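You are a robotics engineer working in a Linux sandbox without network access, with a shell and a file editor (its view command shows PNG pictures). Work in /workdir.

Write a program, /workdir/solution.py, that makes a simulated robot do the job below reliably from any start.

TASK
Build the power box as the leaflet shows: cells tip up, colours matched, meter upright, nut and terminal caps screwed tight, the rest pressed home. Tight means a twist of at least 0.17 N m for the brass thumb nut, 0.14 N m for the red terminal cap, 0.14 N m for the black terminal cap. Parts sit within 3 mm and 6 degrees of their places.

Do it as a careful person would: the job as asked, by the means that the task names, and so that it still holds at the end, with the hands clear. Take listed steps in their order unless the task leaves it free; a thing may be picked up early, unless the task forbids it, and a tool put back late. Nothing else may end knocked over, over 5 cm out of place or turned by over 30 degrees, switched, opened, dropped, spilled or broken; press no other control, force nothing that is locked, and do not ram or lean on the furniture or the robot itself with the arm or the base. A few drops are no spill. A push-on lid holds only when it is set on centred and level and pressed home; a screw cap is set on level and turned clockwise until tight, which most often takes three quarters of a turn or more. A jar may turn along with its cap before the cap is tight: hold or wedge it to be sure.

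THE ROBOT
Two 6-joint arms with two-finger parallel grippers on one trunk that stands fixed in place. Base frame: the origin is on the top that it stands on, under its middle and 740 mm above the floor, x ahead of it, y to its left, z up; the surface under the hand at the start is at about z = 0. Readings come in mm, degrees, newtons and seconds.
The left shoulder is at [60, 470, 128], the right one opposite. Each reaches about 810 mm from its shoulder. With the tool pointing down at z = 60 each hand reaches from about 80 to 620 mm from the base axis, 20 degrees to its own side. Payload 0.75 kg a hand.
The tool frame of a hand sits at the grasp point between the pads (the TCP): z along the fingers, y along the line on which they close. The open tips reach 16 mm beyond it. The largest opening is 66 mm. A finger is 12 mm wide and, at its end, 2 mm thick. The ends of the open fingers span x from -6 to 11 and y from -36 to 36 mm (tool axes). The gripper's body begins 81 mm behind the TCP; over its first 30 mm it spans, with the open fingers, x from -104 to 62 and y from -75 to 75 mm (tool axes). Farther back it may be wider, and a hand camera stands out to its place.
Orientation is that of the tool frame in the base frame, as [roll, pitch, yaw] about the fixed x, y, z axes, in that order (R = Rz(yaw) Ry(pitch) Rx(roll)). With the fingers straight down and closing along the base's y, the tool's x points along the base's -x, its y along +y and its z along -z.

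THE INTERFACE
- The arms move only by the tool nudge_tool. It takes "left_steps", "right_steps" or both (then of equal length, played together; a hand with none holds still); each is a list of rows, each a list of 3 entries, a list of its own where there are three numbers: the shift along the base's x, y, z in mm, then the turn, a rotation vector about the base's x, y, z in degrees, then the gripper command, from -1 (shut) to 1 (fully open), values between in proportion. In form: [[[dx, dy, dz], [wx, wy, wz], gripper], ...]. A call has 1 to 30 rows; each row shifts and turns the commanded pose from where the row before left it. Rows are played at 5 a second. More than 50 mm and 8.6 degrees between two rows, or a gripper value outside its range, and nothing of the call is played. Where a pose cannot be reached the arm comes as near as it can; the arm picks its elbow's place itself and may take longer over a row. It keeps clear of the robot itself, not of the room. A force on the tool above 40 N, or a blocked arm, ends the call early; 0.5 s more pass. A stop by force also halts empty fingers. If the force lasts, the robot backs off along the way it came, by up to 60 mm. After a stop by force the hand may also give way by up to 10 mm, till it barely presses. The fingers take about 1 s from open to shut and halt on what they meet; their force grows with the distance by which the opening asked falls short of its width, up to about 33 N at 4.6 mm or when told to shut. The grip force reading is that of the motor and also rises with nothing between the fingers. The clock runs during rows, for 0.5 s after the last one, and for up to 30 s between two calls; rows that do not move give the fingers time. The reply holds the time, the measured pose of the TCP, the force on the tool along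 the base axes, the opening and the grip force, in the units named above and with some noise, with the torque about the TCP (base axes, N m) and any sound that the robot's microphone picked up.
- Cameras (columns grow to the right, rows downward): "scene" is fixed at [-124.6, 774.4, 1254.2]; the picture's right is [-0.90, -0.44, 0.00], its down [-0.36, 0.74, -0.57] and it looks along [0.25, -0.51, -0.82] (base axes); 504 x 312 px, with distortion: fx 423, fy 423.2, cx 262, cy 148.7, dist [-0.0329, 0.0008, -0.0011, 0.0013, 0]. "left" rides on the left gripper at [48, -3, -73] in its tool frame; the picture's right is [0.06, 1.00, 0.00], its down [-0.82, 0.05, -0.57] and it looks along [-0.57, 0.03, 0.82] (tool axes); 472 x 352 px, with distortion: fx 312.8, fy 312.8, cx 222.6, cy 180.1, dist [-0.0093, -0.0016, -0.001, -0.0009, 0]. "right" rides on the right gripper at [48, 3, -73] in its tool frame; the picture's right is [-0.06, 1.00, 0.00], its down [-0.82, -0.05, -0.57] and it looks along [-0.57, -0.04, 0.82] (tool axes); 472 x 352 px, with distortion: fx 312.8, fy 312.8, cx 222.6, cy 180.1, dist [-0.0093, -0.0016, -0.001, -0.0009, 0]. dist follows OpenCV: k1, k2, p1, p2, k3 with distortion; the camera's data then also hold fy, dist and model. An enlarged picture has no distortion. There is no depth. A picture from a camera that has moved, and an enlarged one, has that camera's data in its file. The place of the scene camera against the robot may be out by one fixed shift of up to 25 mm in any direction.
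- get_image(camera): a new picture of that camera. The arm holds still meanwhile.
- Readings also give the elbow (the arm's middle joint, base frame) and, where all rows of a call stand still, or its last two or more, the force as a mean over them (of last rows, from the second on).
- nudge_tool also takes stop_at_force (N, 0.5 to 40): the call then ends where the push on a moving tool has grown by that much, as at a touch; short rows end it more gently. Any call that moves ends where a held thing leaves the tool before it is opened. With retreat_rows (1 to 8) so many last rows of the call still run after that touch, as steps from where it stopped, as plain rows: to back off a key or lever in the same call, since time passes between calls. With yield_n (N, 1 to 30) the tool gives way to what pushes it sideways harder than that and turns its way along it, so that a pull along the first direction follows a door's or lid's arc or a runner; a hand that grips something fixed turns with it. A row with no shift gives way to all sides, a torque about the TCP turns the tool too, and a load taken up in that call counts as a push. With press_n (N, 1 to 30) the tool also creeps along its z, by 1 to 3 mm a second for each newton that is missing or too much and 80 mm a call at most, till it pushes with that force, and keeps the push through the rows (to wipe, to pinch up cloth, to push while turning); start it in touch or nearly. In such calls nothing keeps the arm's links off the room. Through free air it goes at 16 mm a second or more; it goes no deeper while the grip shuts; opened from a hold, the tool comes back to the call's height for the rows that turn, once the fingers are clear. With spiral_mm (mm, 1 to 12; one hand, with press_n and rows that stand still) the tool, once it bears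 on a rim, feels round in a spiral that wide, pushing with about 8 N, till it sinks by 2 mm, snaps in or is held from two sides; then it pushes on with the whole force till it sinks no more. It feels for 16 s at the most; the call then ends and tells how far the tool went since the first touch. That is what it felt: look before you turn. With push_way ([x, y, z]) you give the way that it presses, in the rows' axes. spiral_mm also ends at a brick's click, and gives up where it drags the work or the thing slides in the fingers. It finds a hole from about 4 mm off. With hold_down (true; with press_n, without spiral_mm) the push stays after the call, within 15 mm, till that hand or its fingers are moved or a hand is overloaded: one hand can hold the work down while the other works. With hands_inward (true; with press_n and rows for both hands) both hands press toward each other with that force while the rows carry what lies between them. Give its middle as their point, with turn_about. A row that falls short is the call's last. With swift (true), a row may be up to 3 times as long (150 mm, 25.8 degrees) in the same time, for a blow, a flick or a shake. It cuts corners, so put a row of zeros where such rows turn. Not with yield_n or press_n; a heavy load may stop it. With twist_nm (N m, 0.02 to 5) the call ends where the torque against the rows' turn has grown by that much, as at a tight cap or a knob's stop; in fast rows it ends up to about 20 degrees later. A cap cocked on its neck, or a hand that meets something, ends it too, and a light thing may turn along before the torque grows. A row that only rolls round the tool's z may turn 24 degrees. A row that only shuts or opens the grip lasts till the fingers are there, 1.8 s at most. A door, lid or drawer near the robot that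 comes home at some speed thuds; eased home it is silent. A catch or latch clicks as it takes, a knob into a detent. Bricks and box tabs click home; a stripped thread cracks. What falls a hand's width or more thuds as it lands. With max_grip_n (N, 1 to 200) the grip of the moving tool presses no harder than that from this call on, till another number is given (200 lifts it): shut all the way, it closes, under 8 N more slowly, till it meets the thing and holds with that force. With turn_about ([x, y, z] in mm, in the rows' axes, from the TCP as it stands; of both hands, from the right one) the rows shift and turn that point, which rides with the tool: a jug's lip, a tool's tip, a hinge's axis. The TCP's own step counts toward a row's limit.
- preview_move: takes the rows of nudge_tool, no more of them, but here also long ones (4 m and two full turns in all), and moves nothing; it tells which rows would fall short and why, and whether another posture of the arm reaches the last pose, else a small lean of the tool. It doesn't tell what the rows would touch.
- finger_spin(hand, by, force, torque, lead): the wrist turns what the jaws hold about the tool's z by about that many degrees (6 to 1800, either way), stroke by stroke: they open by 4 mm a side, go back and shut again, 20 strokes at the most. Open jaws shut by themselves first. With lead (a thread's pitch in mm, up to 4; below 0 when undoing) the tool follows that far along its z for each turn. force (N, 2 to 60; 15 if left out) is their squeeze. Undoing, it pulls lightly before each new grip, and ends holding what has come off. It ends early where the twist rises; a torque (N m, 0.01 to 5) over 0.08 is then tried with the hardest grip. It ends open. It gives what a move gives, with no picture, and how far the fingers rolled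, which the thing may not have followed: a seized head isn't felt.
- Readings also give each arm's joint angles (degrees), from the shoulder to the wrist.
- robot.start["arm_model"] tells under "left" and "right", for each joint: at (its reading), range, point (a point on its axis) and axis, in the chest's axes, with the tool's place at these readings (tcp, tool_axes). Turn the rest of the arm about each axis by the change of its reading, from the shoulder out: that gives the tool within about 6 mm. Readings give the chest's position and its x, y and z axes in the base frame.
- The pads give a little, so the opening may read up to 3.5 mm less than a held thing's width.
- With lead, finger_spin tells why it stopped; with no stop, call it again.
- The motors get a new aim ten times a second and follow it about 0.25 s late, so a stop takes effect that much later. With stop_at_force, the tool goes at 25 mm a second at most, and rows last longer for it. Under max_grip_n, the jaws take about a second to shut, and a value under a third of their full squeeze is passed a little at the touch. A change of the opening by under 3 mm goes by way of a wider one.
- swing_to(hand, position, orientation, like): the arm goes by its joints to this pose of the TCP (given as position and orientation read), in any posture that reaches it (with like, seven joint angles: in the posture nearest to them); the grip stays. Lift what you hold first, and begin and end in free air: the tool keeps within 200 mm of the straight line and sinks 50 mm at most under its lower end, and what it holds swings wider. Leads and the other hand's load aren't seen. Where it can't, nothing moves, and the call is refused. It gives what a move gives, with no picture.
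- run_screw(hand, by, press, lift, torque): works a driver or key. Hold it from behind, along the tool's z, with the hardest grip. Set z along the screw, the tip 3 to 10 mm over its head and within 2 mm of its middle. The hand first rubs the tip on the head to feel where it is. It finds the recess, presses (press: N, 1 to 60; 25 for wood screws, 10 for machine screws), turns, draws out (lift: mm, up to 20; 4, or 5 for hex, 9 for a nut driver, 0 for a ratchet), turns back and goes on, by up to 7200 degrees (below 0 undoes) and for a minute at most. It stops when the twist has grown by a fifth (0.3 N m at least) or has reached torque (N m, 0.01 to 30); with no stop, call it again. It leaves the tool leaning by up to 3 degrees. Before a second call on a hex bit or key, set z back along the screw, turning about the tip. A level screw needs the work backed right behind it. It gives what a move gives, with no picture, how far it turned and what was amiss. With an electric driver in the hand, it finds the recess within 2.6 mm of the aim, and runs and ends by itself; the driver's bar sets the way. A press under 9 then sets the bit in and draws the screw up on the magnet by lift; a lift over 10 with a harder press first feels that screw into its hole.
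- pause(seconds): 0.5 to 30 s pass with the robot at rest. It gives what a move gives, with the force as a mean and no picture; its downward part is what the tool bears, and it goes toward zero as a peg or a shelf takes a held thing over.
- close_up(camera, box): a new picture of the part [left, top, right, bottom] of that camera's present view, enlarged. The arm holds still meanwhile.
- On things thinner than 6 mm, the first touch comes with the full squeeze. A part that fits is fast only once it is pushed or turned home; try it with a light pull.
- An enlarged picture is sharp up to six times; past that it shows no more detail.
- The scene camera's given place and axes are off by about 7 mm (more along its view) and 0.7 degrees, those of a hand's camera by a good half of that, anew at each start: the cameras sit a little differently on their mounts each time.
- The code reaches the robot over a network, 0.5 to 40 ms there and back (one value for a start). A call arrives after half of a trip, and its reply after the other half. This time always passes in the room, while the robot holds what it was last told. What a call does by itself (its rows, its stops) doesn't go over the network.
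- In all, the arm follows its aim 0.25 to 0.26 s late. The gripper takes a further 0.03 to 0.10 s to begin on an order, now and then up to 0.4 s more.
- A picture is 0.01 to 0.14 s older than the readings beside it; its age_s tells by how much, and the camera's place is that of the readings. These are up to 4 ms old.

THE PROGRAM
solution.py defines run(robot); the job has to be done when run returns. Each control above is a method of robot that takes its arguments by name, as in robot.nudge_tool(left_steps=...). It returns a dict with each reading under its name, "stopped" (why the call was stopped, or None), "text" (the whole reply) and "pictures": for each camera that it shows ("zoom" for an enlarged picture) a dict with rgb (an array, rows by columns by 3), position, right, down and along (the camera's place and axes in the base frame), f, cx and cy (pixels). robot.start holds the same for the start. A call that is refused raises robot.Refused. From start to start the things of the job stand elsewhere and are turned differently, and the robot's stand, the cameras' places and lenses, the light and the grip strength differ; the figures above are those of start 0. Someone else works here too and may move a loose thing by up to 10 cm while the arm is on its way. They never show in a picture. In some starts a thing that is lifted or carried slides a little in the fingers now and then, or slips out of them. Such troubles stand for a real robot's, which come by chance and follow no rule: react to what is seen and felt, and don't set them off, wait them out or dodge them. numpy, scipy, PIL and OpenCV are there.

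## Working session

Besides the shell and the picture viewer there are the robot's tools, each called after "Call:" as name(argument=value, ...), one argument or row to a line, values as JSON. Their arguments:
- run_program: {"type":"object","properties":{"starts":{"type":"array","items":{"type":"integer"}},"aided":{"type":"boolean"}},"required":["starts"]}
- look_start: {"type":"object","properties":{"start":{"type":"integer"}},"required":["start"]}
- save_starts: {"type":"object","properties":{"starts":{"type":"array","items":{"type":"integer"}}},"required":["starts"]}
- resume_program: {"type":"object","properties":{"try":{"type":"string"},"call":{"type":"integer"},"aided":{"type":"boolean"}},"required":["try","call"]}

Start 0 reads:
t: 0.0
left_position: [318.8, 151.9, 255.1]
left_orientation: [179.4, -0.5, 179.8]
left_force: [0.9, -0.3, -0.8]
left_torque: [0.04, 0.05, 0.01]
left_opening: 66.0
left_grasp_force: 0.1
left_joint angles: [50.9, 11.1, 0.0, 70.5, 0.1, 99.3, 50.6]
left_elbow: [133.2, 380.1, 410.8]
right_position: [265.3, -112.4, 291.9]
right_orientation: [-179.4, -0.4, -179.7]
right_force: [-0.1, 0.0, 0.5]
right_torque: [0.01, -0.04, -0.01]
right_opening: 66.0
right_grasp_force: 0.0
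right_joint angles: [60.1, 13.4, 0.0, 60.1, 0.1, 107.3, 59.9]
right_elbow: [123.9, -360.1, 405.9]
chest position: [0.1, -0.0, 127.9]
chest axes: [[1.0, 0.0004, 0.0], [-0.0004, 1.0, 0.0], [0.0, 0.0, 1.0]]
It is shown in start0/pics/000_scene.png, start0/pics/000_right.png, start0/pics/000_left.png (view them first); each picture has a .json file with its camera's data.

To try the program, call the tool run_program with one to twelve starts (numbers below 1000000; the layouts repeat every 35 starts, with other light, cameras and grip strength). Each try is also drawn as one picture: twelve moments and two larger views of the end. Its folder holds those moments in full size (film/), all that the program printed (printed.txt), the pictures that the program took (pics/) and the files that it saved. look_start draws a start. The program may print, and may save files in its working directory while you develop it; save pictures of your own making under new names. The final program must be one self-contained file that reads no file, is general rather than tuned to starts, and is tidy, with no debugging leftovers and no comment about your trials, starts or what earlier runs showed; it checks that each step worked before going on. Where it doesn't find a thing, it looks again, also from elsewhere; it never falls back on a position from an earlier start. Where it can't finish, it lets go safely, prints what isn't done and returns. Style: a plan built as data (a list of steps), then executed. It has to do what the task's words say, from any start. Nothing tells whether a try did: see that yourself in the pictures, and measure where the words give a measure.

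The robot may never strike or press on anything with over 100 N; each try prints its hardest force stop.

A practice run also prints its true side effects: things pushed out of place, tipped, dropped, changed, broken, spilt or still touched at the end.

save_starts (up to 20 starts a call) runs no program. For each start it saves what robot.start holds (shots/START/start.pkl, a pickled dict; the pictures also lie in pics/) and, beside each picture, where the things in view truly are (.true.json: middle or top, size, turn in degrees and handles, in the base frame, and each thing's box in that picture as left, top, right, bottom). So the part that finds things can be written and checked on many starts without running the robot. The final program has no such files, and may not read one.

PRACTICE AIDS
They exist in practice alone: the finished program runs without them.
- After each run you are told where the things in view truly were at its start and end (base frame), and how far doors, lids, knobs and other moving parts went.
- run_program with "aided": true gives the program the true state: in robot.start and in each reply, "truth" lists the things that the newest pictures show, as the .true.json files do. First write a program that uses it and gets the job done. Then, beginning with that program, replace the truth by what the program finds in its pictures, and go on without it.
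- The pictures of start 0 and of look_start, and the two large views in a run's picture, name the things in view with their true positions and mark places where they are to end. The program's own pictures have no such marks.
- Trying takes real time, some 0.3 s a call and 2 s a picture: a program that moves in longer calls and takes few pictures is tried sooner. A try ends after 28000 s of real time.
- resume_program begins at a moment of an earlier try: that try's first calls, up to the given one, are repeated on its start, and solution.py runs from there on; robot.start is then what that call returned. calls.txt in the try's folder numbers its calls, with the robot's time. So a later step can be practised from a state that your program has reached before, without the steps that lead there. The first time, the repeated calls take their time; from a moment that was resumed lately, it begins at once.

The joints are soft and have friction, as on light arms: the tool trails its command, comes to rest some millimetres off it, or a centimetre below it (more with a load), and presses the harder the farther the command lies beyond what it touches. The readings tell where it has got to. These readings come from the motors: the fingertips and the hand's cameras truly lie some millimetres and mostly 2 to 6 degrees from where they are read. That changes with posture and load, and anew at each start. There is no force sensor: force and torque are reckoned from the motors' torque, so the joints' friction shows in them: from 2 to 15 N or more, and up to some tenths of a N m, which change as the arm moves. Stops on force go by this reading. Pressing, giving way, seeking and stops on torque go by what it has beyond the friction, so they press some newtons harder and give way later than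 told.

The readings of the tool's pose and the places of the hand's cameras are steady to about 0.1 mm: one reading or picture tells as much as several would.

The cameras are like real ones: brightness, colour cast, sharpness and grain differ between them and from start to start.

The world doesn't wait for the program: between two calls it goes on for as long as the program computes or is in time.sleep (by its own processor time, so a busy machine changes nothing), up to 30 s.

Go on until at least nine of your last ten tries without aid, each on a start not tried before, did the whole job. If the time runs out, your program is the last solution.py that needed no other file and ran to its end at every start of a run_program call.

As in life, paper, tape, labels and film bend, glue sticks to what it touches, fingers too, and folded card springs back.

```bash
cd /workdir && ls -laR . | head -60 && cat start0/pics/*.json && nproc && free -g && python3 -c "import sys,cv2,scipy,numpy;print(sys.version,cv2.__version__,scipy.__version__,numpy.__version__)"
```

```text
.:
total 16
drwxr-xr-x  4 agent agent 4096 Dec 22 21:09 .
drwxr-xr-x 22 root  root  4096 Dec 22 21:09 ..
drwxr-xr-x  2 agent agent 4096 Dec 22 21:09 pics
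drwxr-xr-x  3 agent agent 4096 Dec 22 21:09 start0

./pics:
total 8
drwxr-xr-x 2 agent agent 4096 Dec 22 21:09 .
drwxr-xr-x 4 agent agent 4096 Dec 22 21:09 ..

./start0:
total 12
drwxr-xr-x 3 agent agent 4096 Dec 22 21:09 .
drwxr-xr-x 4 agent agent 4096 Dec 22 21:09 ..
drwxr-xr-x 2 agent agent 4096 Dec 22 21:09 pics

./start0/pics:
total 792
drwxr-xr-x 2 agent agent   4096 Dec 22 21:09 .
drwxr-xr-x 3 agent agent   4096 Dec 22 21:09 ..
-rw-r--r-- 1 agent agent    275 Jan  1  1970 000_left.json
-rw-r--r-- 1 agent agent 261198 Jan  1  1970 000_left.png
-rw-r--r-- 1 agent agent    278 Jan  1  1970 000_right.json
-rw-r--r-- 1 agent agent 250557 Jan  1  1970 000_right.png
-rw-r--r-- 1 agent agent    277 Jan  1  1970 000_scene.json
-rw-r--r-- 1 agent agent 272829 Jan  1  1970 000_scene.png
{"position": [271.1, 148.7, 328.5], "right": [-0.0567, 0.9984, 0.0111], "down": [0.8226, 0.0404, 0.5672], "along": [0.5658, 0.0413, -0.8234], "f": 312.8, "cx": 222.6, "cy": 180.1, "fy": 312.8, "dist": [-0.0093, -0.0016, -0.001, -0.0009, 0], "model": "radial", "age_s": 0.092}{"position": [218.0, -109.2, 365.3], "right": [0.0542, 0.9984, -0.0123], "down": [0.8217, -0.0376, 0.5687], "along": [0.5674, -0.0409, -0.8225], "f": 312.8, "cx": 222.6, "cy": 180.1, "fy": 312.8, "dist": [-0.0093, -0.0016, -0.001, -0.0009, 0], "model": "radial", "age_s": 0.095}{"position": [-124.6, 774.4, 1254.2], "right": [-0.8991, -0.4378, 0.0], "down": [-0.3597, 0.7387, -0.5701], "along": [0.2496, -0.5126, -0.8216], "f": 423.0, "cx": 262.0, "cy": 148.7, "fy": 423.2, "dist": [-0.0329, 0.0008, -0.0011, 0.0013, 0], "model": "radial", "age_s": 0.091}2
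               total        used        free      shared  buff/cache   available
Mem:               3           0           3           0           0           3
Swap:              0           0           0
3.13.15 (main, Aug  5 2026, 12:25:43) [GCC 15.3.0] 4.12.0 1.16.1 2.3.5
```

View /workdir/start0/pics/000_scene.png

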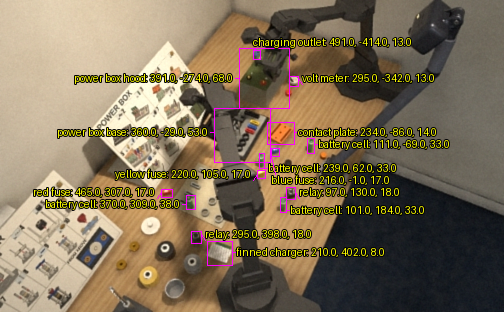

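View /workdir/start0/pics/000_right.png

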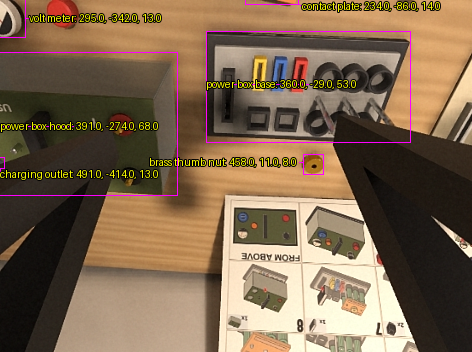

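View /workdir/start0/pics/000_left.png

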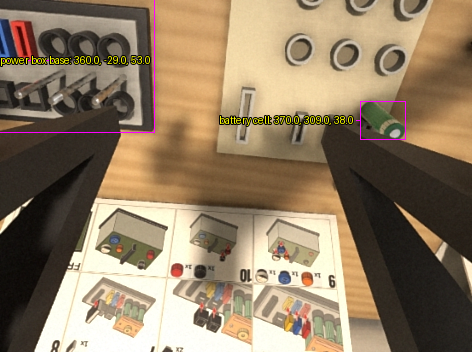

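Call:
save_starts(
  starts=[0,1,2,3,4,5,6,7,8,9,10,11,12,13,14,15,16,17,18,19],
)

```text
shots/0: start.pkl, pics/000_scene.true.json, pics/000_right.true.json, pics/000_left.true.json
shots/1: start.pkl, pics/000_scene.true.json, pics/000_right.true.json, pics/000_left.true.json
shots/2: start.pkl, pics/000_scene.true.json, pics/000_right.true.json, pics/000_left.true.json
shots/3: start.pkl, pics/000_scene.true.json, pics/000_right.true.json, pics/000_left.true.json
shots/4: start.pkl, pics/000_scene.true.json, pics/000_right.true.json, pics/000_left.true.json
shots/5: start.pkl, pics/000_scene.true.json, pics/000_right.true.json, pics/000_left.true.json
shots/6: start.pkl, pics/000_scene.true.json, pics/000_right.true.json, pics/000_left.true.json
shots/7: start.pkl, pics/000_scene.true.json, pics/000_right.true.json, pics/000_left.true.json
shots/8: start.pkl, pics/000_scene.true.json, pics/000_right.true.json, pics/000_left.true.json
shots/9: start.pkl, pics/000_scene.true.json, pics/000_right.true.json, pics/000_left.true.json
shots/10: start.pkl, pics/000_scene.true.json, pics/000_right.true.json, pics/000_left.true.json
shots/11: start.pkl, pics/000_scene.true.json, pics/000_right.true.json, pics/000_left.true.json
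shots/12: start.pkl, pics/000_scene.true.json, pics/000_right.true.json, pics/000_left.true.json
shots/13: start.pkl, pics/000_scene.true.json, pics/000_right.true.json, pics/000_left.true.json
shots/14: start.pkl, pics/000_scene.true.json, pics/000_right.true.json, pics/000_left.true.json
shots/15: start.pkl, pics/000_scene.true.json, pics/000_right.true.json, pics/000_left.true.json
shots/16: start.pkl, pics/000_scene.true.json, pics/000_right.true.json, pics/000_left.true.json
shots/17: start.pkl, pics/000_scene.true.json, pics/000_right.true.json, pics/000_left.true.json
shots/18: start.pkl, pics/000_scene.true.json, pics/000_right.true.json, pics/000_left.true.json
shots/19: start.pkl, pics/000_scene.true.json, pics/000_right.true.json, pics/000_left.true.json
```

Call:
look_start(
  start=1,
)

```text
t: 0.0
left_position: [285.7, 42.5, 287.6]
left_orientation: [179.2, -0.4, 179.7]
left_force: [-0.9, 2.7, -0.7]
left_torque: [-0.06, -0.04, 0.01]
left_opening: 66.1
left_grasp_force: 0.1
left_joint angles: [62.2, 38.7, 0.0, 18.5, 0.0, 123.7, 61.9]
left_elbow: [169.1, 263.0, 324.9]
right_position: [396.4, -471.1, 282.5]
right_orientation: [-179.9, -0.7, -180.0]
right_force: [-0.4, -0.2, -0.4]
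right_torque: [0.03, -0.01, -0.02]
right_opening: 66.1
right_grasp_force: 0.1
right_joint angles: [-0.1, -3.0, 0.0, 83.1, -0.1, 100.7, -0.2]
right_elbow: [103.9, -470.1, 431.1]
chest position: [-0.1, -0.1, 128.0]
chest axes: [[1.0, 0.0, 0.0], [0.0, 1.0, 0.0], [0.0, 0.0, 1.0]]
pictures: runs/002_start1/pics/000_scene.png, runs/002_start1/pics/000_right.png, runs/002_start1/pics/000_left.png
```

```bash
cd /workdir && ls shots/0 shots/0/pics && cat shots/0/pics/000_scene.true.json && python3 -c "
import pickle
d=pickle.load(open('shots/0/start.pkl','rb'))
for k,v in d.items():
    if k=='pictures':
        for c,p in v.items(): print(c,{a:(b if a!='rgb' else b.shape) for a,b in p.items()})
    else: print(k,v)
"
```

```text
shots/0:
pics
start.pkl

shots/0/pics:
000_left.json
000_left.png
000_left.true.json
000_right.json
000_right.png
000_right.true.json
000_scene.json
000_scene.png
000_scene.true.json
{"time_s": 0.0, "things": [{"name": "power box base", "centre": [360.0, -29.0, 53.0], "size": [210.0, 122.0, 106.0], "yaw": -89.0, "tilt": 0, "foot_top_z": [0.0, 106.0], "box": [214, 108, 270, 162]}, {"name": "battery cell", "centre": [239.0, 62.0, 33.0], "size": [18.0, 18.0, 65.0], "yaw": 71.0, "tilt": 0, "foot_top_z": [0.0, 65.0], "box": [259, 153, 264, 168]}, {"name": "battery cell", "centre": [370.0, 309.0, 38.0], "size": [18.0, 18.0, 65.0], "yaw": 142.0, "tilt": 0, "foot_top_z": [5.0, 70.0], "box": [186, 195, 195, 209]}, {"name": "battery cell", "centre": [101.0, 184.0, 33.0], "size": [18.0, 18.0, 65.0], "yaw": 83.0, "tilt": 0, "foot_top_z": [0.0, 65.0], "box": [280, 197, 286, 212]}, {"name": "battery cell", "centre": [111.0, -69.0, 33.0], "size": [18.0, 18.0, 65.0], "yaw": -42.0, "tilt": 0, "foot_top_z": [0.0, 65.0], "box": [307, 138, 314, 153]}, {"name": "contact plate",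 "centre": [234.0, -86.0, 14.0], "size": [80.0, 60.0, 8.0], "yaw": -98.0, "tilt": 0, "foot_top_z": [10.0, 18.0], "box": [267, 122, 294, 144]}, {"name": "brass thumb nut", "centre": [458.0, 11.0, 8.0], "size": [25.0, 25.0, 15.0], "yaw": -93.0, "tilt": 0, "foot_top_z": [0.0, 15.0]}, {"name": "red fuse", "centre": [465.0, 307.0, 17.0], "size": [9.0, 29.0, 33.0], "yaw": -48.0, "tilt": 0, "foot_top_z": [0.0, 33.0], "box": [161, 189, 172, 197]}, {"name": "blue fuse", "centre": [216.0, -1.0, 17.0], "size": [9.0, 29.0, 33.0], "yaw": -49.0, "tilt": 0, "foot_top_z": [0.0, 33.0], "box": [271, 148, 279, 156]}, {"name": "yellow fuse", "centre": [220.0, 105.0, 17.0], "size": [9.0, 29.0, 33.0], "yaw": 139.0, "tilt": 0, "foot_top_z": [0.0, 33.0], "box": [257, 170, 265, 178]}, {"name": "relay", "centre": [97.0, 130.0, 18.0], "size": [25.0, 25.0, 36.0], "yaw": -140.0, "tilt": 0, "foot_top_z": [0.0, 36.0], "box": [286, 187, 295, 199]}, {"name": "relay", "centre": [295.0, 398.0, 18.0], "size": [25.0, 25.0, 36.0], "yaw": 44.0, "tilt": 0, "foot_top_z": [0.0, 36.0], "box": [191, 231, 201, 243]}, {"name": "finned charger", "centre": [210.0, 402.0, 8.0], "size": [16.0, 66.0, 55.0], "yaw": 95.0, "tilt": 90, "foot_top_z": [0.0, 16.0], "box": [207, 241, 232, 265]}, {"name": "power box hood", "centre": [391.0, -274.0, 68.0], "size": [200.0, 110.0, 136.0], "yaw": -90.0, "tilt": 0, "foot_top_z": [0.0, 136.0], "handles": [[391.0, -274.0, 129.0]], "box": [239, 48, 289, 108]}, {"name": "volt meter", "centre": [295.0, -342.0, 13.0], "size": [36.0, 36.0, 26.0], "yaw": 140.0, "tilt": 0, "foot_top_z": [0.0, 26.0], "box": [289, 76, 298, 86]}, {"name": "charging outlet", "centre": [491.0, -414.0, 13.0], "size": [36.0, 36.0, 26.0], "yaw": -158.0, "tilt": 0, "foot_top_z": [0.0, 26.0], "box": [253, 50, 260, 59]}]}stopped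 None
text t: 0.0
left_position: [318.8, 151.9, 255.1]
left_orientation: [179.4, -0.5, 179.8]
left_force: [0.9, -0.3, -0.8]
left_torque: [0.04, 0.05, 0.01]
left_opening: 66.0
left_grasp_force: 0.1
left_joint angles: [50.9, 11.1, 0.0, 70.5, 0.1, 99.3, 50.6]
left_elbow: [133.2, 380.1, 410.8]
right_position: [265.3, -112.4, 291.9]
right_orientation: [-179.4, -0.4, -179.7]
right_force: [-0.1, 0.0, 0.5]
right_torque: [0.01, -0.04, -0.01]
right_opening: 66.0
right_grasp_force: 0.0
right_joint angles: [60.1, 13.4, 0.0, 60.1, 0.1, 107.3, 59.9]
right_elbow: [123.9, -360.1, 405.9]
chest position: [0.1, -0.0, 127.9]
chest axes: [[1.0, 0.0004, 0.0], [-0.0004, 1.0, 0.0], [0.0, 0.0, 1.0]]
t 0.0
left_position [318.8, 151.9, 255.1]
left_orientation [179.4, -0.5, 179.8]
left_force [0.9, -0.3, -0.8]
left_torque [0.04, 0.05, 0.01]
left_opening 66.0
left_grasp_force 0.1
left_joint angles [50.9, 11.1, 0.0, 70.5, 0.1, 99.3, 50.6]
left_elbow [133.2, 380.1, 410.8]
right_position [265.3, -112.4, 291.9]
right_orientation [-179.4, -0.4, -179.7]
right_force [-0.1, 0.0, 0.5]
right_torque [0.01, -0.04, -0.01]
right_opening 66.0
right_grasp_force 0.0
right_joint angles [60.1, 13.4, 0.0, 60.1, 0.1, 107.3, 59.9]
right_elbow [123.9, -360.1, 405.9]
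chest position [0.1, -0.0, 127.9]
chest axes [[1.0, 0.0004, 0.0], [-0.0004, 1.0, 0.0], [0.0, 0.0, 1.0]]
scene {'position': array([-124.6,  774.4, 1254.2]), 'right': array([-0.8991, -0.4378,  0.    ]), 'down': array([-0.3597,  0.7387, -0.5701]), 'along': array([ 0.2496, -0.5126, -0.8216]), 'f': 423.0, 'cx': 262.0, 'cy': 148.7, 'fy': 423.2, 'dist': array([-0.0329,  0.0008, -0.0011,  0.0013,  0.    ]), 'model': 'radial', 'age_s': 0.091, 'rgb': (312, 504, 3)}
right {'position': array([ 218. , -109.2,  365.3]), 'right': array([ 0.0542,  0.9984, -0.0123]), 'down': array([ 0.8217, -0.0376,  0.5687]), 'along': array([ 0.5674, -0.0409, -0.8225]), 'f': 312.8, 'cx': 222.6, 'cy': 180.1, 'fy': 312.8, 'dist': array([-0.0093, -0.0016, -0.001 , -0.0009,  0.    ]), 'model': 'radial', 'age_s': 0.095, 'rgb': (352, 472, 3)}
left {'position': array([271.1, 148.7, 328.5]), 'right': array([-0.0567,  0.9984,  0.0111]), 'down': array([0.8226, 0.0404, 0.5672]), 'along': array([ 0.5658,  0.0413, -0.8234]), 'f': 312.8, 'cx': 222.6, 'cy': 180.1, 'fy': 312.8, 'dist': array([-0.0093, -0.0016, -0.001 , -0.0009,  0.    ]), 'model': 'radial', 'age_s': 0.092, 'rgb': (352, 472, 3)}
arm_model {'left': {'at': [50.86, 11.1, 0.0, 70.5, 0.05, 99.27, 50.58], 'range': [[-175.0, 175.0], [-104.0, 70.0], [0.0, 0.0], [2.0, 178.0], [-175.0, 175.0], [-105.0, 126.0], [-175.0, 175.0]], 'point': [[60.0, 470.0, -48.0], [60.0, 470.0, 0.0], [60.0, 470.0, 0.0], [133.3, 379.9, 283.0], [258.2, 226.4, 312.2], [320.7, 149.7, 326.8], [319.6, 150.9, 222.1]], 'axis': [[0.0, 0.0, -1.0], [0.7756, 0.6312, 0.0], [0.0, 0.0, 0.0], [0.7756, 0.6312, 0.0], [-0.6244, 0.7673, -0.1461], [0.7757, 0.6311, -0.0009], [0.0103, -0.0111, 0.9999]], 'slides': [False, False, False, False, False, False, False], 'tcp': [318.7, 151.9, 127.1], 'tool_axes': [[-0.9999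, 0.0042, 0.0095], [0.0043, 0.9999, 0.0111], [-0.0095, 0.0111, -0.9999]]}, 'right': {'at': [60.11, 13.37, 0.0, 60.09, 0.12, 107.32, 59.87], 'range': [[-175.0, 175.0], [-104.0, 70.0], [0.0, 0.0], [2.0, 178.0], [-175.0, 175.0], [-105.0, 126.0], [-175.0, 175.0]], 'point': [[60.0, -470.0, -48.0], [60.0, -470.0, 0.0], [60.0, -470.0, 0.0], [123.4, -359.6, 278.1], [219.0, -193.4, 335.1], [266.7, -110.3, 363.5], [265.8, -111.4, 258.8]], 'axis': [[0.0, 0.0, 1.0], [-0.867, 0.4983, 0.0], [0.0, 0.0, 0.0], [-0.867, 0.4983, 0.0], [0.4777, 0.8312, 0.2846], [-0.8673, 0.4977, 0.002], [-0.0086, -0.0109, -0.9999]], 'slides': [False, False, False, False, False, False, False], 'tcp': [265.1, -112.4, 163.8], 'tool_axes': [[-1.0, -0.0041, 0.0078], [-0.0041, 0.9999, -0.0108], [-0.0078, -0.0109, -0.9999]]}}
```

Call:
save_starts(
  starts=[20,21,22,23,24,25,26,27,28,29,30,31,32,33,34,35,36,37,38,39],
)

```text
shots/20: start.pkl, pics/000_scene.true.json, pics/000_right.true.json, pics/000_left.true.json
shots/21: start.pkl, pics/000_scene.true.json, pics/000_right.true.json, pics/000_left.true.json
shots/22: start.pkl, pics/000_scene.true.json, pics/000_right.true.json, pics/000_left.true.json
shots/23: start.pkl, pics/000_scene.true.json, pics/000_right.true.json, pics/000_left.true.json
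shots/24: start.pkl, pics/000_scene.true.json, pics/000_right.true.json, pics/000_left.true.json
shots/25: start.pkl, pics/000_scene.true.json, pics/000_right.true.json, pics/000_left.true.json
shots/26: start.pkl, pics/000_scene.true.json, pics/000_right.true.json, pics/000_left.true.json
shots/27: start.pkl, pics/000_scene.true.json, pics/000_right.true.json, pics/000_left.true.json
shots/28: start.pkl, pics/000_scene.true.json, pics/000_right.true.json, pics/000_left.true.json
shots/29: start.pkl, pics/000_scene.true.json, pics/000_right.true.json, pics/000_left.true.json
shots/30: start.pkl, pics/000_scene.true.json, pics/000_right.true.json, pics/000_left.true.json
shots/31: start.pkl, pics/000_scene.true.json, pics/000_right.true.json, pics/000_left.true.json
shots/32: start.pkl, pics/000_scene.true.json, pics/000_right.true.json, pics/000_left.true.json
shots/33: start.pkl, pics/000_scene.true.json, pics/000_right.true.json, pics/000_left.true.json
shots/34: start.pkl, pics/000_scene.true.json, pics/000_right.true.json, pics/000_left.true.json
shots/35: start.pkl, pics/000_scene.true.json, pics/000_right.true.json, pics/000_left.true.json
shots/36: start.pkl, pics/000_scene.true.json, pics/000_right.true.json, pics/000_left.true.json
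shots/37: start.pkl, pics/000_scene.true.json, pics/000_right.true.json, pics/000_left.true.json
shots/38: start.pkl, pics/000_scene.true.json, pics/000_right.true.json, pics/000_left.true.json
shots/39: start.pkl, pics/000_scene.true.json, pics/000_right.true.json, pics/000_left.true.json
```

View /workdir/runs/002_start1/pics/000_scene.png

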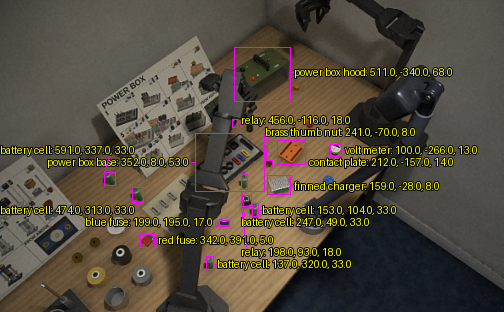

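```bash
cd /workdir && cat > stats.py <<'E'
import json,glob
for s in range(36):
    seen={}
    for c in ['scene','left','right']:
        d=json.load(open(f'shots/{s}/pics/000_{c}.true.json'))
        for t in d['things']:
            seen[(t['name'],tuple(t['centre']))]=t
    print('== start',s)
    print('; '.join(f"{t['name'].replace('power box ','').replace('battery ','')} {[int(x) for x in t['centre']]} y{int(t['yaw'])}"+(f" T{t['tilt']}" if t['tilt'] else '') for t in seen.values()))
E
python3 stats.py
```

```text
== start 0
base [360, -29, 53] y-89; cell [239, 62, 33] y71; cell [370, 309, 38] y142; cell [101, 184, 33] y83; cell [111, -69, 33] y-42; contact plate [234, -86, 14] y-98; brass thumb nut [458, 11, 8] y-93; red fuse [465, 307, 17] y-48; blue fuse [216, -1, 17] y-49; yellow fuse [220, 105, 17] y139; relay [97, 130, 18] y-140; relay [295, 398, 18] y44; finned charger [210, 402, 8] y95 T90; hood [391, -274, 68] y-90; volt meter [295, -342, 13] y140; charging outlet [491, -414, 13] y-158
== start 1
base [352, 8, 53] y-94; cell [474, 313, 33] y-118; cell [137, 320, 33] y171; cell [591, 337, 33] y-126; cell [247, 49, 33] y-28; cell [451, -1, 33] y-97; cell [153, 104, 33] y-67; contact plate [212, -157, 14] y-85; brass thumb nut [241, -70, 8] y137; red fuse [342, 391, 5] y-109 T90; blue fuse [199, 195, 17] y-51; relay [456, -116, 18] y-165; relay [198, 93, 18] y-33; finned charger [159, -28, 8] y-32 T90; hood [511, -340, 68] y-96; volt meter [100, -266, 13] y14
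== start 2
base [342, -2, 53] y-90; cell [234, 148, 33] y113; cell [450, 57, 33] y-102; cell [230, -91, 33] y64; cell [246, 46, 33] y166; cell [247, 97, 33] y65; contact plate [260, -195, 14] y-90; brass thumb nut [116, -40, 8] y170; red fuse [375, 129, 5] y95 T90; blue fuse [484, 13, 17] y-4; yellow fuse [249, -24, 17] y-13; relay [182, -93, 18] y-40; relay [145, 94, 18] y-165; finned charger [407, 223, 33] y-120 T6; hood [370, -237, 68] y-85; volt meter [232, -336, 13] y4
== start 3
base [347, 4, 53] y87; cell [48, 105, 33] y110; cell [246, 30, 33] y-178; cell [193, 133, 33] y162; cell [70, 173, 33] y-2; contact plate [186, -151, 14] y-104; brass thumb nut [189, -2, 8] y25; red fuse [290, 397, 17] y-66; blue fuse [237, 95, 17] y77; yellow fuse [398, 238, 17] y-6; relay [322, 232, 24] y-33 T6; relay [473, 346, 18] y62; finned charger [130, 91, 8] y-3 T90; hood [490, -238, 68] y173; volt meter [91, -210, 13] y160; charging outlet [242, -263, 13] y-124
== start 4
base [343, -24, 53] y-89; cell [276, 370, 33] y124; cell [386, 395, 33] y-101; cell [296, 294, 38] y34; cell [332, 117, 9] y0 T90; cell [160, 335, 33] y-90; cell [382, 290, 38] y9; contact plate [263, -231, 14] y-99; brass thumb nut [167, -322, 8] y157; red fuse [433, 209, 22] y-123; blue fuse [481, 232, 17] y-175; yellow fuse [206, 13, 17] y-9; relay [164, 32, 18] y128; relay [453, 107, 18] y72; finned charger [453, 27, 8] y161 T90; hood [495, -410, 68] y-54
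== start 5
base [273, -79, 53] y-85; cell [119, 307, 33] y34; cell [238, 318, 9] y179 T90; cell [51, 203, 33] y30; cell [382, 234, 38] y72; cell [167, 200, 33] y-73; cell [129, 251, 33] y-65; contact plate [246, -285, 14] y-93; red fuse [397, 56, 17] y64; blue fuse [369, -18, 17] y-1; yellow fuse [145, -83, 17] y-63; relay [124, 16, 18] y122; relay [416, 8, 18] y-174; finned charger [325, 334, 8] y115 T90; hood [371, -326, 68] y-82; volt meter [91, -122, 13] y11
== start 6
base [345, -10, 53] y-90; cell [153, 159, 33] y34; cell [453, 45, 33] y-55; cell [368, 202, 38] y-155; cell [232, 404, 33] y115; cell [304, 311, 38] y85; cell [215, 122, 33] y81; contact plate [322, -174, 14] y-92; brass thumb nut [187, -107, 8] y-114; blue fuse [366, 388, 15] y5 T90; yellow fuse [61, 254, 17] y32; relay [493, 333, 18] y-119; relay [303, 385, 18] y97; finned charger [162, 9, 8] y4 T90; hood [478, -348, 68] y-32; volt meter [241, 74, 13] y-75
== start 7
base [410, -190, 53] y-107; cell [293, -2, 38] y100; cell [526, 73, 33] y-54; cell [287, -140, 33] y5; cell [188, 61, 33] y-120; cell [468, 153, 33] y-114; cell [200, -123, 33] y-86; contact plate [254, -415, 14] y-84; brass thumb nut [361, -643, 8] y173; red fuse [102, -122, 17] y-143; blue fuse [173, 8, 17] y-13; yellow fuse [254, -187, 17] y-23; relay [374, 189, 18] y-154; relay [268, -259, 18] y156; finned charger [185, -253, 8] y-37 T90; hood [540, -563, 68] y101
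== start 8
base [345, 42, 53] y-90; cell [288, 461, 33] y145; cell [212, 207, 9] y91 T90; cell [341, 356, 38] y180; cell [357, 455, 33] y132; cell [244, 43, 33] y-76; cell [539, 312, 33] y-125; contact plate [240, -176, 14] y-97; brass thumb nut [145, 45, 8] y-94; red fuse [202, 285, 17] y-60; blue fuse [395, 409, 17] y-108; yellow fuse [520, 440, 17] y-84; relay [451, 58, 18] y-71; relay [136, 184, 18] y-30; finned charger [477, 362, 11] y-180 T88; hood [410, -187, 68] y-91
== start 9
base [345, 40, 53] y-90; cell [495, 324, 33] y-92; cell [253, 19, 33] y-49; cell [155, 365, 33] y-123; cell [246, 143, 33] y-39; cell [197, -50, 33] y-151; contact plate [282, -147, 14] y-101; brass thumb nut [296, -265, 8] y13; red fuse [275, 412, 17] y-179; blue fuse [484, 227, 17] y-47; yellow fuse [209, 415, 17] y154; relay [442, 155, 18] y-178; relay [355, 246, 23] y75; finned charger [471, 83, 8] y140 T90; hood [405, -190, 68] y-99; volt meter [340, -355, 13] y-148
== start 10
base [239, -71, 53] y-179; cell [551, 274, 33] y-63; cell [116, 200, 33] y36; cell [314, 110, 33] y134; cell [488, 150, 33] y85; cell [207, 327, 33] y25; cell [383, 160, 38] y179; contact plate [250, -193, 14] y-90; brass thumb nut [356, -184, 8] y-156; red fuse [314, 45, 17] y109; blue fuse [92, 96, 17] y-42; yellow fuse [301, 381, 17] y165; relay [432, -69, 18] y97; relay [358, 108, 18] y-66; finned charger [178, 121, 8] y-87 T90; hood [472, -346, 68] y-117
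== start 11
base [364, -1, 53] y-93; cell [429, 414, 38] y89; cell [364, 188, 33] y60; cell [265, 236, 38] y-71; cell [51, 269, 33] y-133; cell [274, 188, 33] y-132; cell [248, 76, 33] y149; contact plate [224, -147, 14] y-106; brass thumb nut [141, -114, 8] y-68; red fuse [126, 27, 17] y-1; blue fuse [244, 139, 17] y9; yellow fuse [185, 58, 17] y146; relay [159, 216, 18] y144; relay [188, 306, 18] y95; finned charger [182, 135, 8] y161 T90; hood [410, -272, 68] y-21
== start 12
base [345, -10, 53] y-90; cell [454, 298, 33] y-146; cell [508, 271, 33] y54; cell [179, 165, 33] y-61; cell [473, 189, 9] y-94 T90; cell [209, 214, 9] y-83 T90; cell [146, 205, 33] y-156; contact plate [329, -216, 14] y-98; brass thumb nut [165, -147, 8] y32; red fuse [314, 397, 17] y-134; blue fuse [350, 329, 22] y5; yellow fuse [390, 412, 17] y-8; relay [219, 53, 18] y62; relay [102, 6, 18] y127; finned charger [460, 87, 8] y-56 T90; hood [487, -313, 68] y-81
== start 13
base [404, -24, 53] y-104; cell [352, 306, 38] y-57; cell [45, 193, 33] y-126; cell [245, 136, 33] y143; cell [107, 93, 33] y111; cell [299, 399, 33] y-110; cell [250, 15, 33] y100; contact plate [258, -163, 14] y-94; brass thumb nut [249, -283, 8] y-98; red fuse [344, 197, 10] y21 T90; blue fuse [489, 334, 17] y125; relay [146, 20, 18] y-123; relay [126, -67, 18] y74; finned charger [227, 391, 8] y-8 T90; hood [410, -272, 68] y-86; volt meter [163, -238, 13] y-165
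== start 14
base [347, -127, 53] y-178; cell [288, -1, 33] y-111; cell [506, 237, 33] y38; cell [419, 45, 33] y-165; cell [301, 196, 38] y-95; cell [145, 188, 33] y53; cell [126, 258, 33] y-82; contact plate [216, -249, 14] y-89; brass thumb nut [93, -123, 8] y116; red fuse [211, 102, 22] y171; blue fuse [149, 363, 17] y-106; yellow fuse [80, 17, 17] y-107; relay [163, 30, 18] y8; relay [314, 346, 18] y-156; finned charger [70, 189, 8] y-39 T90; hood [385, -310, 68] y-90
== start 15
base [334, 25, 53] y87; cell [232, 82, 33] y37; cell [154, 138, 33] y147; cell [371, 460, 33] y-164; cell [178, 279, 33] y72; cell [131, 331, 33] y171; contact plate [194, -67, 14] y-110; brass thumb nut [267, -151, 8] y-131; red fuse [221, 386, 17] y129; blue fuse [567, 345, 17] y36; yellow fuse [455, 136, 17] y106; relay [190, 29, 18] y-75; relay [450, -71, 18] y-41; finned charger [269, 196, 13] y87 T93; hood [403, -208, 68] y-94; volt meter [402, -406, 13] y-130
== start 16
base [345, -16, 53] y84; cell [381, 127, 33] y-99; cell [480, 252, 33] y-107; cell [155, 70, 33] y-21; cell [165, 238, 33] y-164; cell [194, 365, 33] y122; contact plate [238, -216, 14] y-91; brass thumb nut [269, -479, 8] y48; red fuse [149, 140, 17] y-42; blue fuse [476, 194, 17] y-153; yellow fuse [369, 209, 22] y-68; relay [184, 313, 18] y112; relay [231, 79, 18] y-149; finned charger [477, 85, 8] y-172 T90; hood [519, -324, 68] y23; volt meter [147, -300, 13] y-38
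== start 17
base [348, -18, 53] y-89; cell [153, 66, 33] y-34; cell [184, 228, 33] y-165; cell [217, 127, 9] y128 T90; cell [159, 319, 33] y26; cell [267, 402, 33] y78; cell [462, -35, 33] y-88; contact plate [272, -214, 14] y-99; brass thumb nut [62, -180, 8] y13; red fuse [225, 301, 17] y62; blue fuse [163, 178, 17] y-46; yellow fuse [490, 297, 17] y-113; relay [466, 66, 18] y64; relay [204, 351, 18] y-46; finned charger [176, -30, 8] y91 T90; hood [552, -338, 68] y-38
== start 18
base [340, -18, 53] y-91; cell [114, -14, 33] y152; cell [257, 385, 9] y-2 T90; cell [464, 220, 33] y98; cell [339, 245, 38] y-104; cell [133, 37, 33] y-92; cell [330, 136, 33] y19; contact plate [263, -204, 14] y-93; brass thumb nut [178, -174, 8] y124; red fuse [105, 80, 17] y1; blue fuse [497, 250, 17] y-170; yellow fuse [292, 412, 17] y54; relay [565, 282, 18] y103; relay [202, 214, 18] y-68; finned charger [333, 355, 8] y-90 T90; hood [469, -336, 68] y97
== start 19
base [332, -1, 53] y-87; cell [270, 190, 38] y-77; cell [425, 98, 33] y-112; cell [481, 153, 33] y10; cell [111, 75, 33] y139; cell [574, 284, 33] y17; cell [425, 49, 33] y-6; contact plate [129, -99, 14] y-81; brass thumb nut [319, -245, 8] y120; red fuse [160, 103, 17] y41; yellow fuse [464, 103, 17] y7; relay [200, 43, 18] y67; relay [389, 386, 18] y-168; finned charger [444, -148, 8] y178 T90; hood [496, -351, 68] y102; volt meter [220, -63, 13] y124
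== start 20
base [266, 21, 53] y-38; cell [386, 368, 9] y-178 T90; cell [289, 366, 9] y-165 T90; cell [371, 408, 9] y122 T90; cell [450, 182, 33] y78; cell [450, 132, 33] y-28; contact plate [337, -226, 14] y-63; brass thumb nut [457, -111, 8] y-26; red fuse [404, 210, 22] y155; blue fuse [193, 371, 17] y127; relay [480, 261, 13] y124 T90; relay [121, 249, 18] y-113; finned charger [345, 222, 33] y-137; hood [503, -302, 68] y1; charging outlet [223, -201, 13] y-18; switch knob [307, -121, 9] y23
== start 21
base [371, 20, 53] y-96; cell [182, 129, 33] y152; cell [512, 293, 33] y-61; cell [570, 327, 33] y143; cell [270, 393, 33] y-20; cell [121, 135, 33] y-44; cell [252, 159, 38] y42; contact plate [313, -170, 14] y-66; brass thumb nut [455, -138, 8] y161; red fuse [191, 220, 17] y-45; blue fuse [85, -15, 17] y-134; yellow fuse [265, 3, 17] y-80; relay [165, 269, 18] y107; relay [478, 229, 13] y-71 T90; finned charger [186, 14, 8] y-54 T90; hood [387, -314, 68] y-4
== start 22
base [382, -15, 53] y-91; cell [531, 271, 33] y106; cell [572, 305, 33] y158; cell [450, 360, 33] y-177; cell [271, 419, 33] y116; cell [470, 168, 33] y64; cell [89, 298, 33] y109; contact plate [276, -190, 14] y-120; brass thumb nut [297, -439, 8] y-7; red fuse [215, 164, 17] y96; blue fuse [335, 126, 17] y-32; yellow fuse [480, 75, 17] y-58; relay [61, 115, 18] y54; relay [175, 221, 18] y16; finned charger [203, 82, 8] y21 T90; hood [457, -345, 68] y-12
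== start 23
base [327, -23, 53] y-173; cell [426, 207, 38] y-50; cell [382, 407, 33] y20; cell [277, 286, 38] y-162; cell [353, 196, 38] y162; cell [320, 381, 33] y65; contact plate [248, -233, 14] y-104; brass thumb nut [410, -195, 8] y147; red fuse [97, 212, 17] y69; blue fuse [415, 120, 17] y-105; yellow fuse [168, 193, 17] y18; relay [479, -53, 18] y90; relay [289, 87, 18] y-150; finned charger [104, 282, 8] y-16 T90; hood [535, -333, 68] y-102; volt meter [217, -423, 13] y157
== start 24
base [340, 33, 53] y-95; cell [189, 455, 33] y-9; cell [471, 191, 33] y82; cell [341, 457, 33] y176; cell [440, 61, 33] y-50; cell [480, 312, 33] y17; cell [434, 359, 38] y94; contact plate [296, -145, 14] y-126; brass thumb nut [215, -229, 8] y-29; red fuse [469, 141, 17] y60; blue fuse [376, 170, 17] y88; yellow fuse [248, 340, 22] y-107; relay [174, 38, 18] y-98; relay [129, 266, 18] y166; finned charger [195, 171, 8] y0 T90; hood [500, -311, 68] y-19
== start 25
base [355, 35, 53] y-89; cell [121, 354, 33] y72; cell [203, 67, 33] y23; cell [118, 292, 33] y-64; cell [486, 302, 33] y-165; cell [474, 245, 33] y-96; cell [406, 398, 33] y-40; contact plate [281, -149, 14] y-106; brass thumb nut [428, -106, 8] y-8; red fuse [241, 142, 17] y-120; blue fuse [325, 255, 22] y-67; yellow fuse [480, 92, 17] y1; relay [259, 34, 18] y-15; relay [153, 162, 18] y-128; finned charger [278, 440, 8] y-147 T90; hood [417, -256, 68] y-85
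== start 26
base [342, -34, 53] y-158; cell [553, 268, 33] y-56; cell [130, 365, 33] y-2; cell [473, 273, 9] y-90 T90; cell [383, 103, 33] y118; cell [104, -53, 33] y141; cell [180, 21, 33] y-33; contact plate [284, -251, 14] y-114; brass thumb nut [204, -193, 8] y17; red fuse [146, 114, 17] y52; blue fuse [134, 257, 17] y174; yellow fuse [129, 65, 17] y-63; relay [322, 389, 18] y172; relay [485, 151, 13] y-75 T90; finned charger [211, 209, 8] y145 T90; hood [423, -263, 68] y-85
== start 27
base [225, -20, 53] y78; cell [161, 215, 33] y-137; cell [379, 16, 33] y-47; cell [458, 71, 33] y-123; cell [153, 273, 33] y46; cell [349, -27, 33] y51; contact plate [251, -225, 14] y-89; brass thumb nut [289, -376, 8] y-176; blue fuse [261, 386, 17] y12; yellow fuse [223, 214, 17] y179; relay [433, -74, 18] y10; relay [482, 21, 18] y-163; finned charger [544, 331, 8] y118 T90; hood [435, -260, 68] y-90; volt meter [339, -289, 13] y109; charging outlet [102, -84, 13] y98
== start 28
base [295, 40, 53] y-90; cell [388, 56, 33] y52; cell [47, 92, 33] y-167; cell [310, 459, 33] y-59; cell [374, 181, 33] y23; cell [119, 2, 33] y-127; cell [171, 15, 33] y-160; contact plate [253, -128, 14] y-93; brass thumb nut [18, -137, 8] y-48; red fuse [385, 395, 22] y57; blue fuse [389, 134, 17] y167; yellow fuse [210, 56, 17] y-6; relay [403, 2, 18] y17; finned charger [178, 256, 11] y1 T93; hood [417, -299, 68] y106; charging outlet [231, -342, 13] y-31
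== start 29
base [217, -83, 53] y-23; cell [243, 306, 33] y146; cell [201, 49, 33] y146; cell [468, 90, 33] y-25; cell [387, 228, 38] y-146; cell [305, 303, 33] y141; cell [398, -37, 33] y47; contact plate [261, -241, 14] y-78; brass thumb nut [295, -406, 8] y73; red fuse [112, 49, 17] y60; blue fuse [485, 202, 17] y-58; yellow fuse [226, 266, 6] y131 T95; relay [444, -84, 18] y-115; relay [509, 288, 18] y-74; finned charger [417, 75, 31] y6 T10; hood [444, -384, 68] y13
== start 30
base [353, -130, 53] y-164; cell [489, 155, 33] y162; cell [353, 53, 38] y-28; cell [125, 139, 33] y-122; cell [212, 287, 33] y42; cell [166, 249, 33] y177; cell [350, 289, 33] y77; contact plate [264, -281, 14] y-84; brass thumb nut [135, -259, 8] y6; red fuse [385, 112, 22] y-108; yellow fuse [109, 180, 17] y-90; relay [465, 93, 18] y65; relay [366, 3, 18] y69; finned charger [145, -72, 8] y-121 T90; hood [460, -516, 68] y-154; volt meter [492, -346, 13] y-38
== start 31
base [327, 77, 53] y-93; cell [433, 389, 33] y-140; cell [96, 227, 33] y64; cell [228, -44, 33] y-85; cell [432, 216, 9] y-93 T90; cell [267, 359, 38] y-26; cell [429, 170, 33] y-64; contact plate [129, -123, 14] y-127; brass thumb nut [90, 44, 8] y-161; blue fuse [74, 169, 17] y7; yellow fuse [160, 170, 17] y-60; relay [229, 157, 18] y-160; relay [121, 105, 18] y112; finned charger [460, 328, 8] y-82 T90; hood [391, -214, 68] y-91; volt meter [127, -301, 13] y44
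== start 32
base [345, 40, 53] y-90; cell [192, 62, 33] y11; cell [130, 183, 33] y-148; cell [434, 284, 38] y-10; cell [370, 244, 38] y64; cell [309, 447, 33] y-131; contact plate [238, -164, 14] y-121; brass thumb nut [282, -247, 8] y-8; red fuse [528, 419, 17] y-10; blue fuse [249, 54, 17] y159; yellow fuse [87, 349, 17] y173; relay [496, 354, 18] y128; relay [218, 143, 18] y-64; finned charger [463, 157, 8] y-141 T90; hood [401, -235, 68] y-85; volt meter [77, -74, 13] y-109
== start 33
base [325, 9, 53] y-92; cell [322, 370, 33] y4; cell [176, 134, 33] y155; cell [164, -84, 33] y-159; cell [136, 267, 33] y-46; cell [523, 288, 33] y160; cell [231, 72, 33] y-18; contact plate [290, -242, 14] y-89; brass thumb nut [315, -355, 8] y-173; red fuse [472, 244, 17] y-11; blue fuse [182, 253, 17] y157; yellow fuse [476, 355, 17] y-158; relay [111, -79, 18] y-25; relay [362, -141, 18] y-134; finned charger [448, 87, 8] y-34 T90; hood [521, -323, 68] y-67
== start 34
base [295, 40, 53] y-90; cell [143, 373, 33] y-163; cell [399, 140, 33] y91; cell [483, 420, 33] y-41; cell [282, 173, 33] y-173; cell [393, 102, 33] y-116; cell [192, 417, 33] y-82; contact plate [114, -124, 14] y-67; brass thumb nut [191, -190, 8] y99; red fuse [213, 203, 22] y-174; blue fuse [101, 194, 17] y89; yellow fuse [321, 428, 17] y-23; relay [383, 299, 23] y31; relay [174, 137, 18] y72; finned charger [433, 292, 8] y171 T90; hood [496, -335, 68] y-61
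== start 35
base [360, -29, 53] y-89; cell [239, 62, 33] y71; cell [370, 309, 38] y142; cell [195, 253, 33] y93; cell [101, 184, 33] y83; cell [216, 156, 33] y106; cell [111, -69, 33] y-42; contact plate [234, -86, 14] y-98; brass thumb nut [458, 11, 8] y-93; red fuse [465, 307, 17] y-48; blue fuse [216, -1, 17] y-49; yellow fuse [220, 105, 17] y138; relay [97, 130, 18] y-140; relay [295, 398, 18] y44; finned charger [210, 402, 8] y95 T90; hood [391, -274, 68] y-90
```

```bash
cd /workdir && cat > solution.py <<'E'
import numpy as np, pickle
from PIL import Image
def run(robot):
    print(robot.start.get('truth'))
    print(dir(robot))
    k=0
    for y in range(0,312,78):
        for x in range(0,378,126):
            r=robot.close_up(camera='scene',box=[x,y,x+126,y+78])
            p=r['pictures']['zoom']
            print(x,y,{a:(b if a!='rgb' else b.shape) for a,b in p.items()}, r['t'] if 't' in r else None)
    print(r['text'])
    print(r.keys())
E
```

```text
(no output)
```

Call:
run_program(
  starts=[1],
  aided=true,
)

```text
start 1: the program ran to its end; ended at 0 s after 12 calls; force stops 0; side effects: none; picture: runs/004_start1/film.png
truly, at the start (base frame, mm): power box base middle [352.0, 8.0, 53.0], turned -94.0 degrees; battery cell middle [474.0, 313.0, 33.0], turned -118.0 degrees; battery cell middle [137.0, 320.0, 33.0], turned 171.0 degrees; battery cell middle [591.0, 337.0, 33.0], turned -126.0 degrees; battery cell middle [247.0, 49.0, 33.0], turned -28.0 degrees; battery cell middle [451.0, -1.0, 33.0], turned -97.0 degrees; battery cell middle [153.0, 104.0, 33.0], turned -67.0 degrees; contact plate middle [212.0, -157.0, 14.0], turned -85.0 degrees; brass thumb nut middle [241.0, -70.0, 8.0], turned 137.0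 degrees; red fuse middle [342.0, 391.0, 5.0], turned -109.0 degrees; blue fuse middle [199.0, 195.0, 17.0], turned -51.0 degrees; relay middle [456.0, -116.0, 18.0], turned -165.0 degrees; relay middle [198.0, 93.0, 18.0], turned -33.0 degrees; finned charger middle [159.0, -28.0, 8.0], turned -32.0 degrees; power box hood middle [511.0, -340.0, 68.0], turned -96.0 degrees; volt meter middle [100.0, -266.0, 13.0], turned 14.0 degrees
truly, at the end (base frame, mm): power box base middle [352.0, 8.0, 53.0], turned -94.0 degrees; battery cell middle [474.0, 313.0, 33.0], turned -118.0 degrees; battery cell middle [137.0, 320.0, 33.0], turned 171.0 degrees; battery cell middle [591.0, 337.0, 33.0], turned -126.0 degrees; battery cell middle [247.0, 49.0, 33.0], turned -28.0 degrees; battery cell middle [451.0, -1.0, 33.0], turned -97.0 degrees; battery cell middle [153.0, 104.0, 33.0], turned -67.0 degrees; contact plate middle [212.0, -157.0, 14.0], turned -85.0 degrees; brass thumb nut middle [241.0, -70.0, 8.0], turned 137.0 degrees; red fuse middle [342.0, 391.0, 5.0], turned -109.0 degrees; blue fuse middle [199.0, 195.0, 17.0], turned -51.0 degrees; relay middle [456.0, -116.0, 18.0], turned -165.0 degrees; relay middle [198.0, 93.0, 18.0], turned -33.0 degrees; finned charger middle [159.0, -28.0, 8.0], turned -32.0 degrees; power box hood middle [511.0, -340.0, 68.0], turned -96.0 degrees; volt meter middle [100.0, -266.0, 13.0], turned 14.0 degrees
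602, -0.6497,  0.    ]), 'down': array([-0.5318,  0.6223, -0.5745]), 'along': array([ 0.3732, -0.4367, -0.8185]), 'f': 1645.7, 'cx': 1035.6, 'cy': 280.6, 'age_s': 0.124, 'rgb': (313, 504, 3)} None
126 78 {'position': array([-263. ,  558.7, 1269.1]), 'right': array([-0.7602, -0.6497,  0.    ]), 'down': array([-0.5318,  0.6223, -0.5745]), 'along': array([ 0.3732, -0.4367, -0.8185]), 'f': 1682.4, 'cx': 543.8, 'cy': 282.7, 'age_s': 0.134, 'rgb': (313, 504, 3)} None
252 78 {'position': array([-263. ,  558.7, 1269.1]), 'right': array([-0.7602, -0.6497,  0.    ]), 'down': array([-0.5318,  0.6223, -0.5745]), 'along': array([ 0.3732, -0.4367, -0.8185]), 'f': 1689.3, 'cx': 39.9, 'cy': 282.9, 'age_s': 0.121, 'rgb': (313, 504, 3)} None
0 156 {'position': array([-263. ,  558.7, 1269.1]), 'right': array([-0.7602, -0.6497,  0.    ]), 'down': array([-0.5318,  0.6223, -0.5745]), 'along': array([ 0.3732, -0.4367, -0.8185]), 'f': 1640.3, 'cx': 1033.8, 'cy': -26.6, 'age_s': 0.107, 'rgb': (313, 504, 3)} None
126 156 {'position': array([-263. ,  558.7, 1269.1]), 'right': array([-0.7602, -0.6497,  0.    ]), 'down': array([-0.5318,  0.6223, -0.5745]), 'along': array([ 0.3732, -0.4367, -0.8185]), 'f': 1680.1, 'cx': 543.7, 'cy': -28.8, 'age_s': 0.117, 'rgb': (313, 504, 3)} None
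252 156 {'position': array([-263. ,  558.7, 1269.1]), 'right': array([-0.7602, -0.6497,  0.    ]), 'down': array([-0.5318,  0.6223, -0.5745]), 'along': array([ 0.3732, -0.4367, -0.8185]), 'f': 1687.0, 'cx': 39.9, 'cy': -29.0, 'age_s': 0.104, 'rgb': (313, 504, 3)} None
0 234 {'position': array([-263. ,  558.7, 1269.1]), 'right': array([-0.7602, -0.6497,  0.    ]), 'down': array([-0.5318,  0.6223, -0.5745]), 'along': array([ 0.3732, -0.4367, -0.8185]), 'f': 1628.5, 'cx': 1030.9, 'cy': -330.3, 'age_s': 0.124, 'rgb': (313, 504, 3)} None
126 234 {'position': array([-263. ,  558.7, 1269.1]), 'right': array([-0.7602, -0.6497,  0.    ]), 'down': array([-0.5318,  0.6223, -0.5745]), 'along': array([ 0.3732, -0.4367, -0.8185]), 'f': 1662.5, 'cx': 541.8, 'cy': -335.9, 'age_s': 0.111, 'rgb': (313, 504, 3)} None
252 234 {'position': array([-263. ,  558.7, 1269.1]), 'right': array([-0.7602, -0.6497,  0.    ]), 'down': array([-0.5318,  0.6223, -0.5745]), 'along': array([ 0.3732, -0.4367, -0.8185]), 'f': 1671.4, 'cx': 41.1, 'cy': -337.7, 'age_s': 0.121, 'rgb': (313, 504, 3)} None
3.95 times; it has an f, cx and cy of its own
dict_keys(['stopped', 'text', '3.95 times; it has an f, cx and cy of its own', 'truth', 'pictures'])
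```

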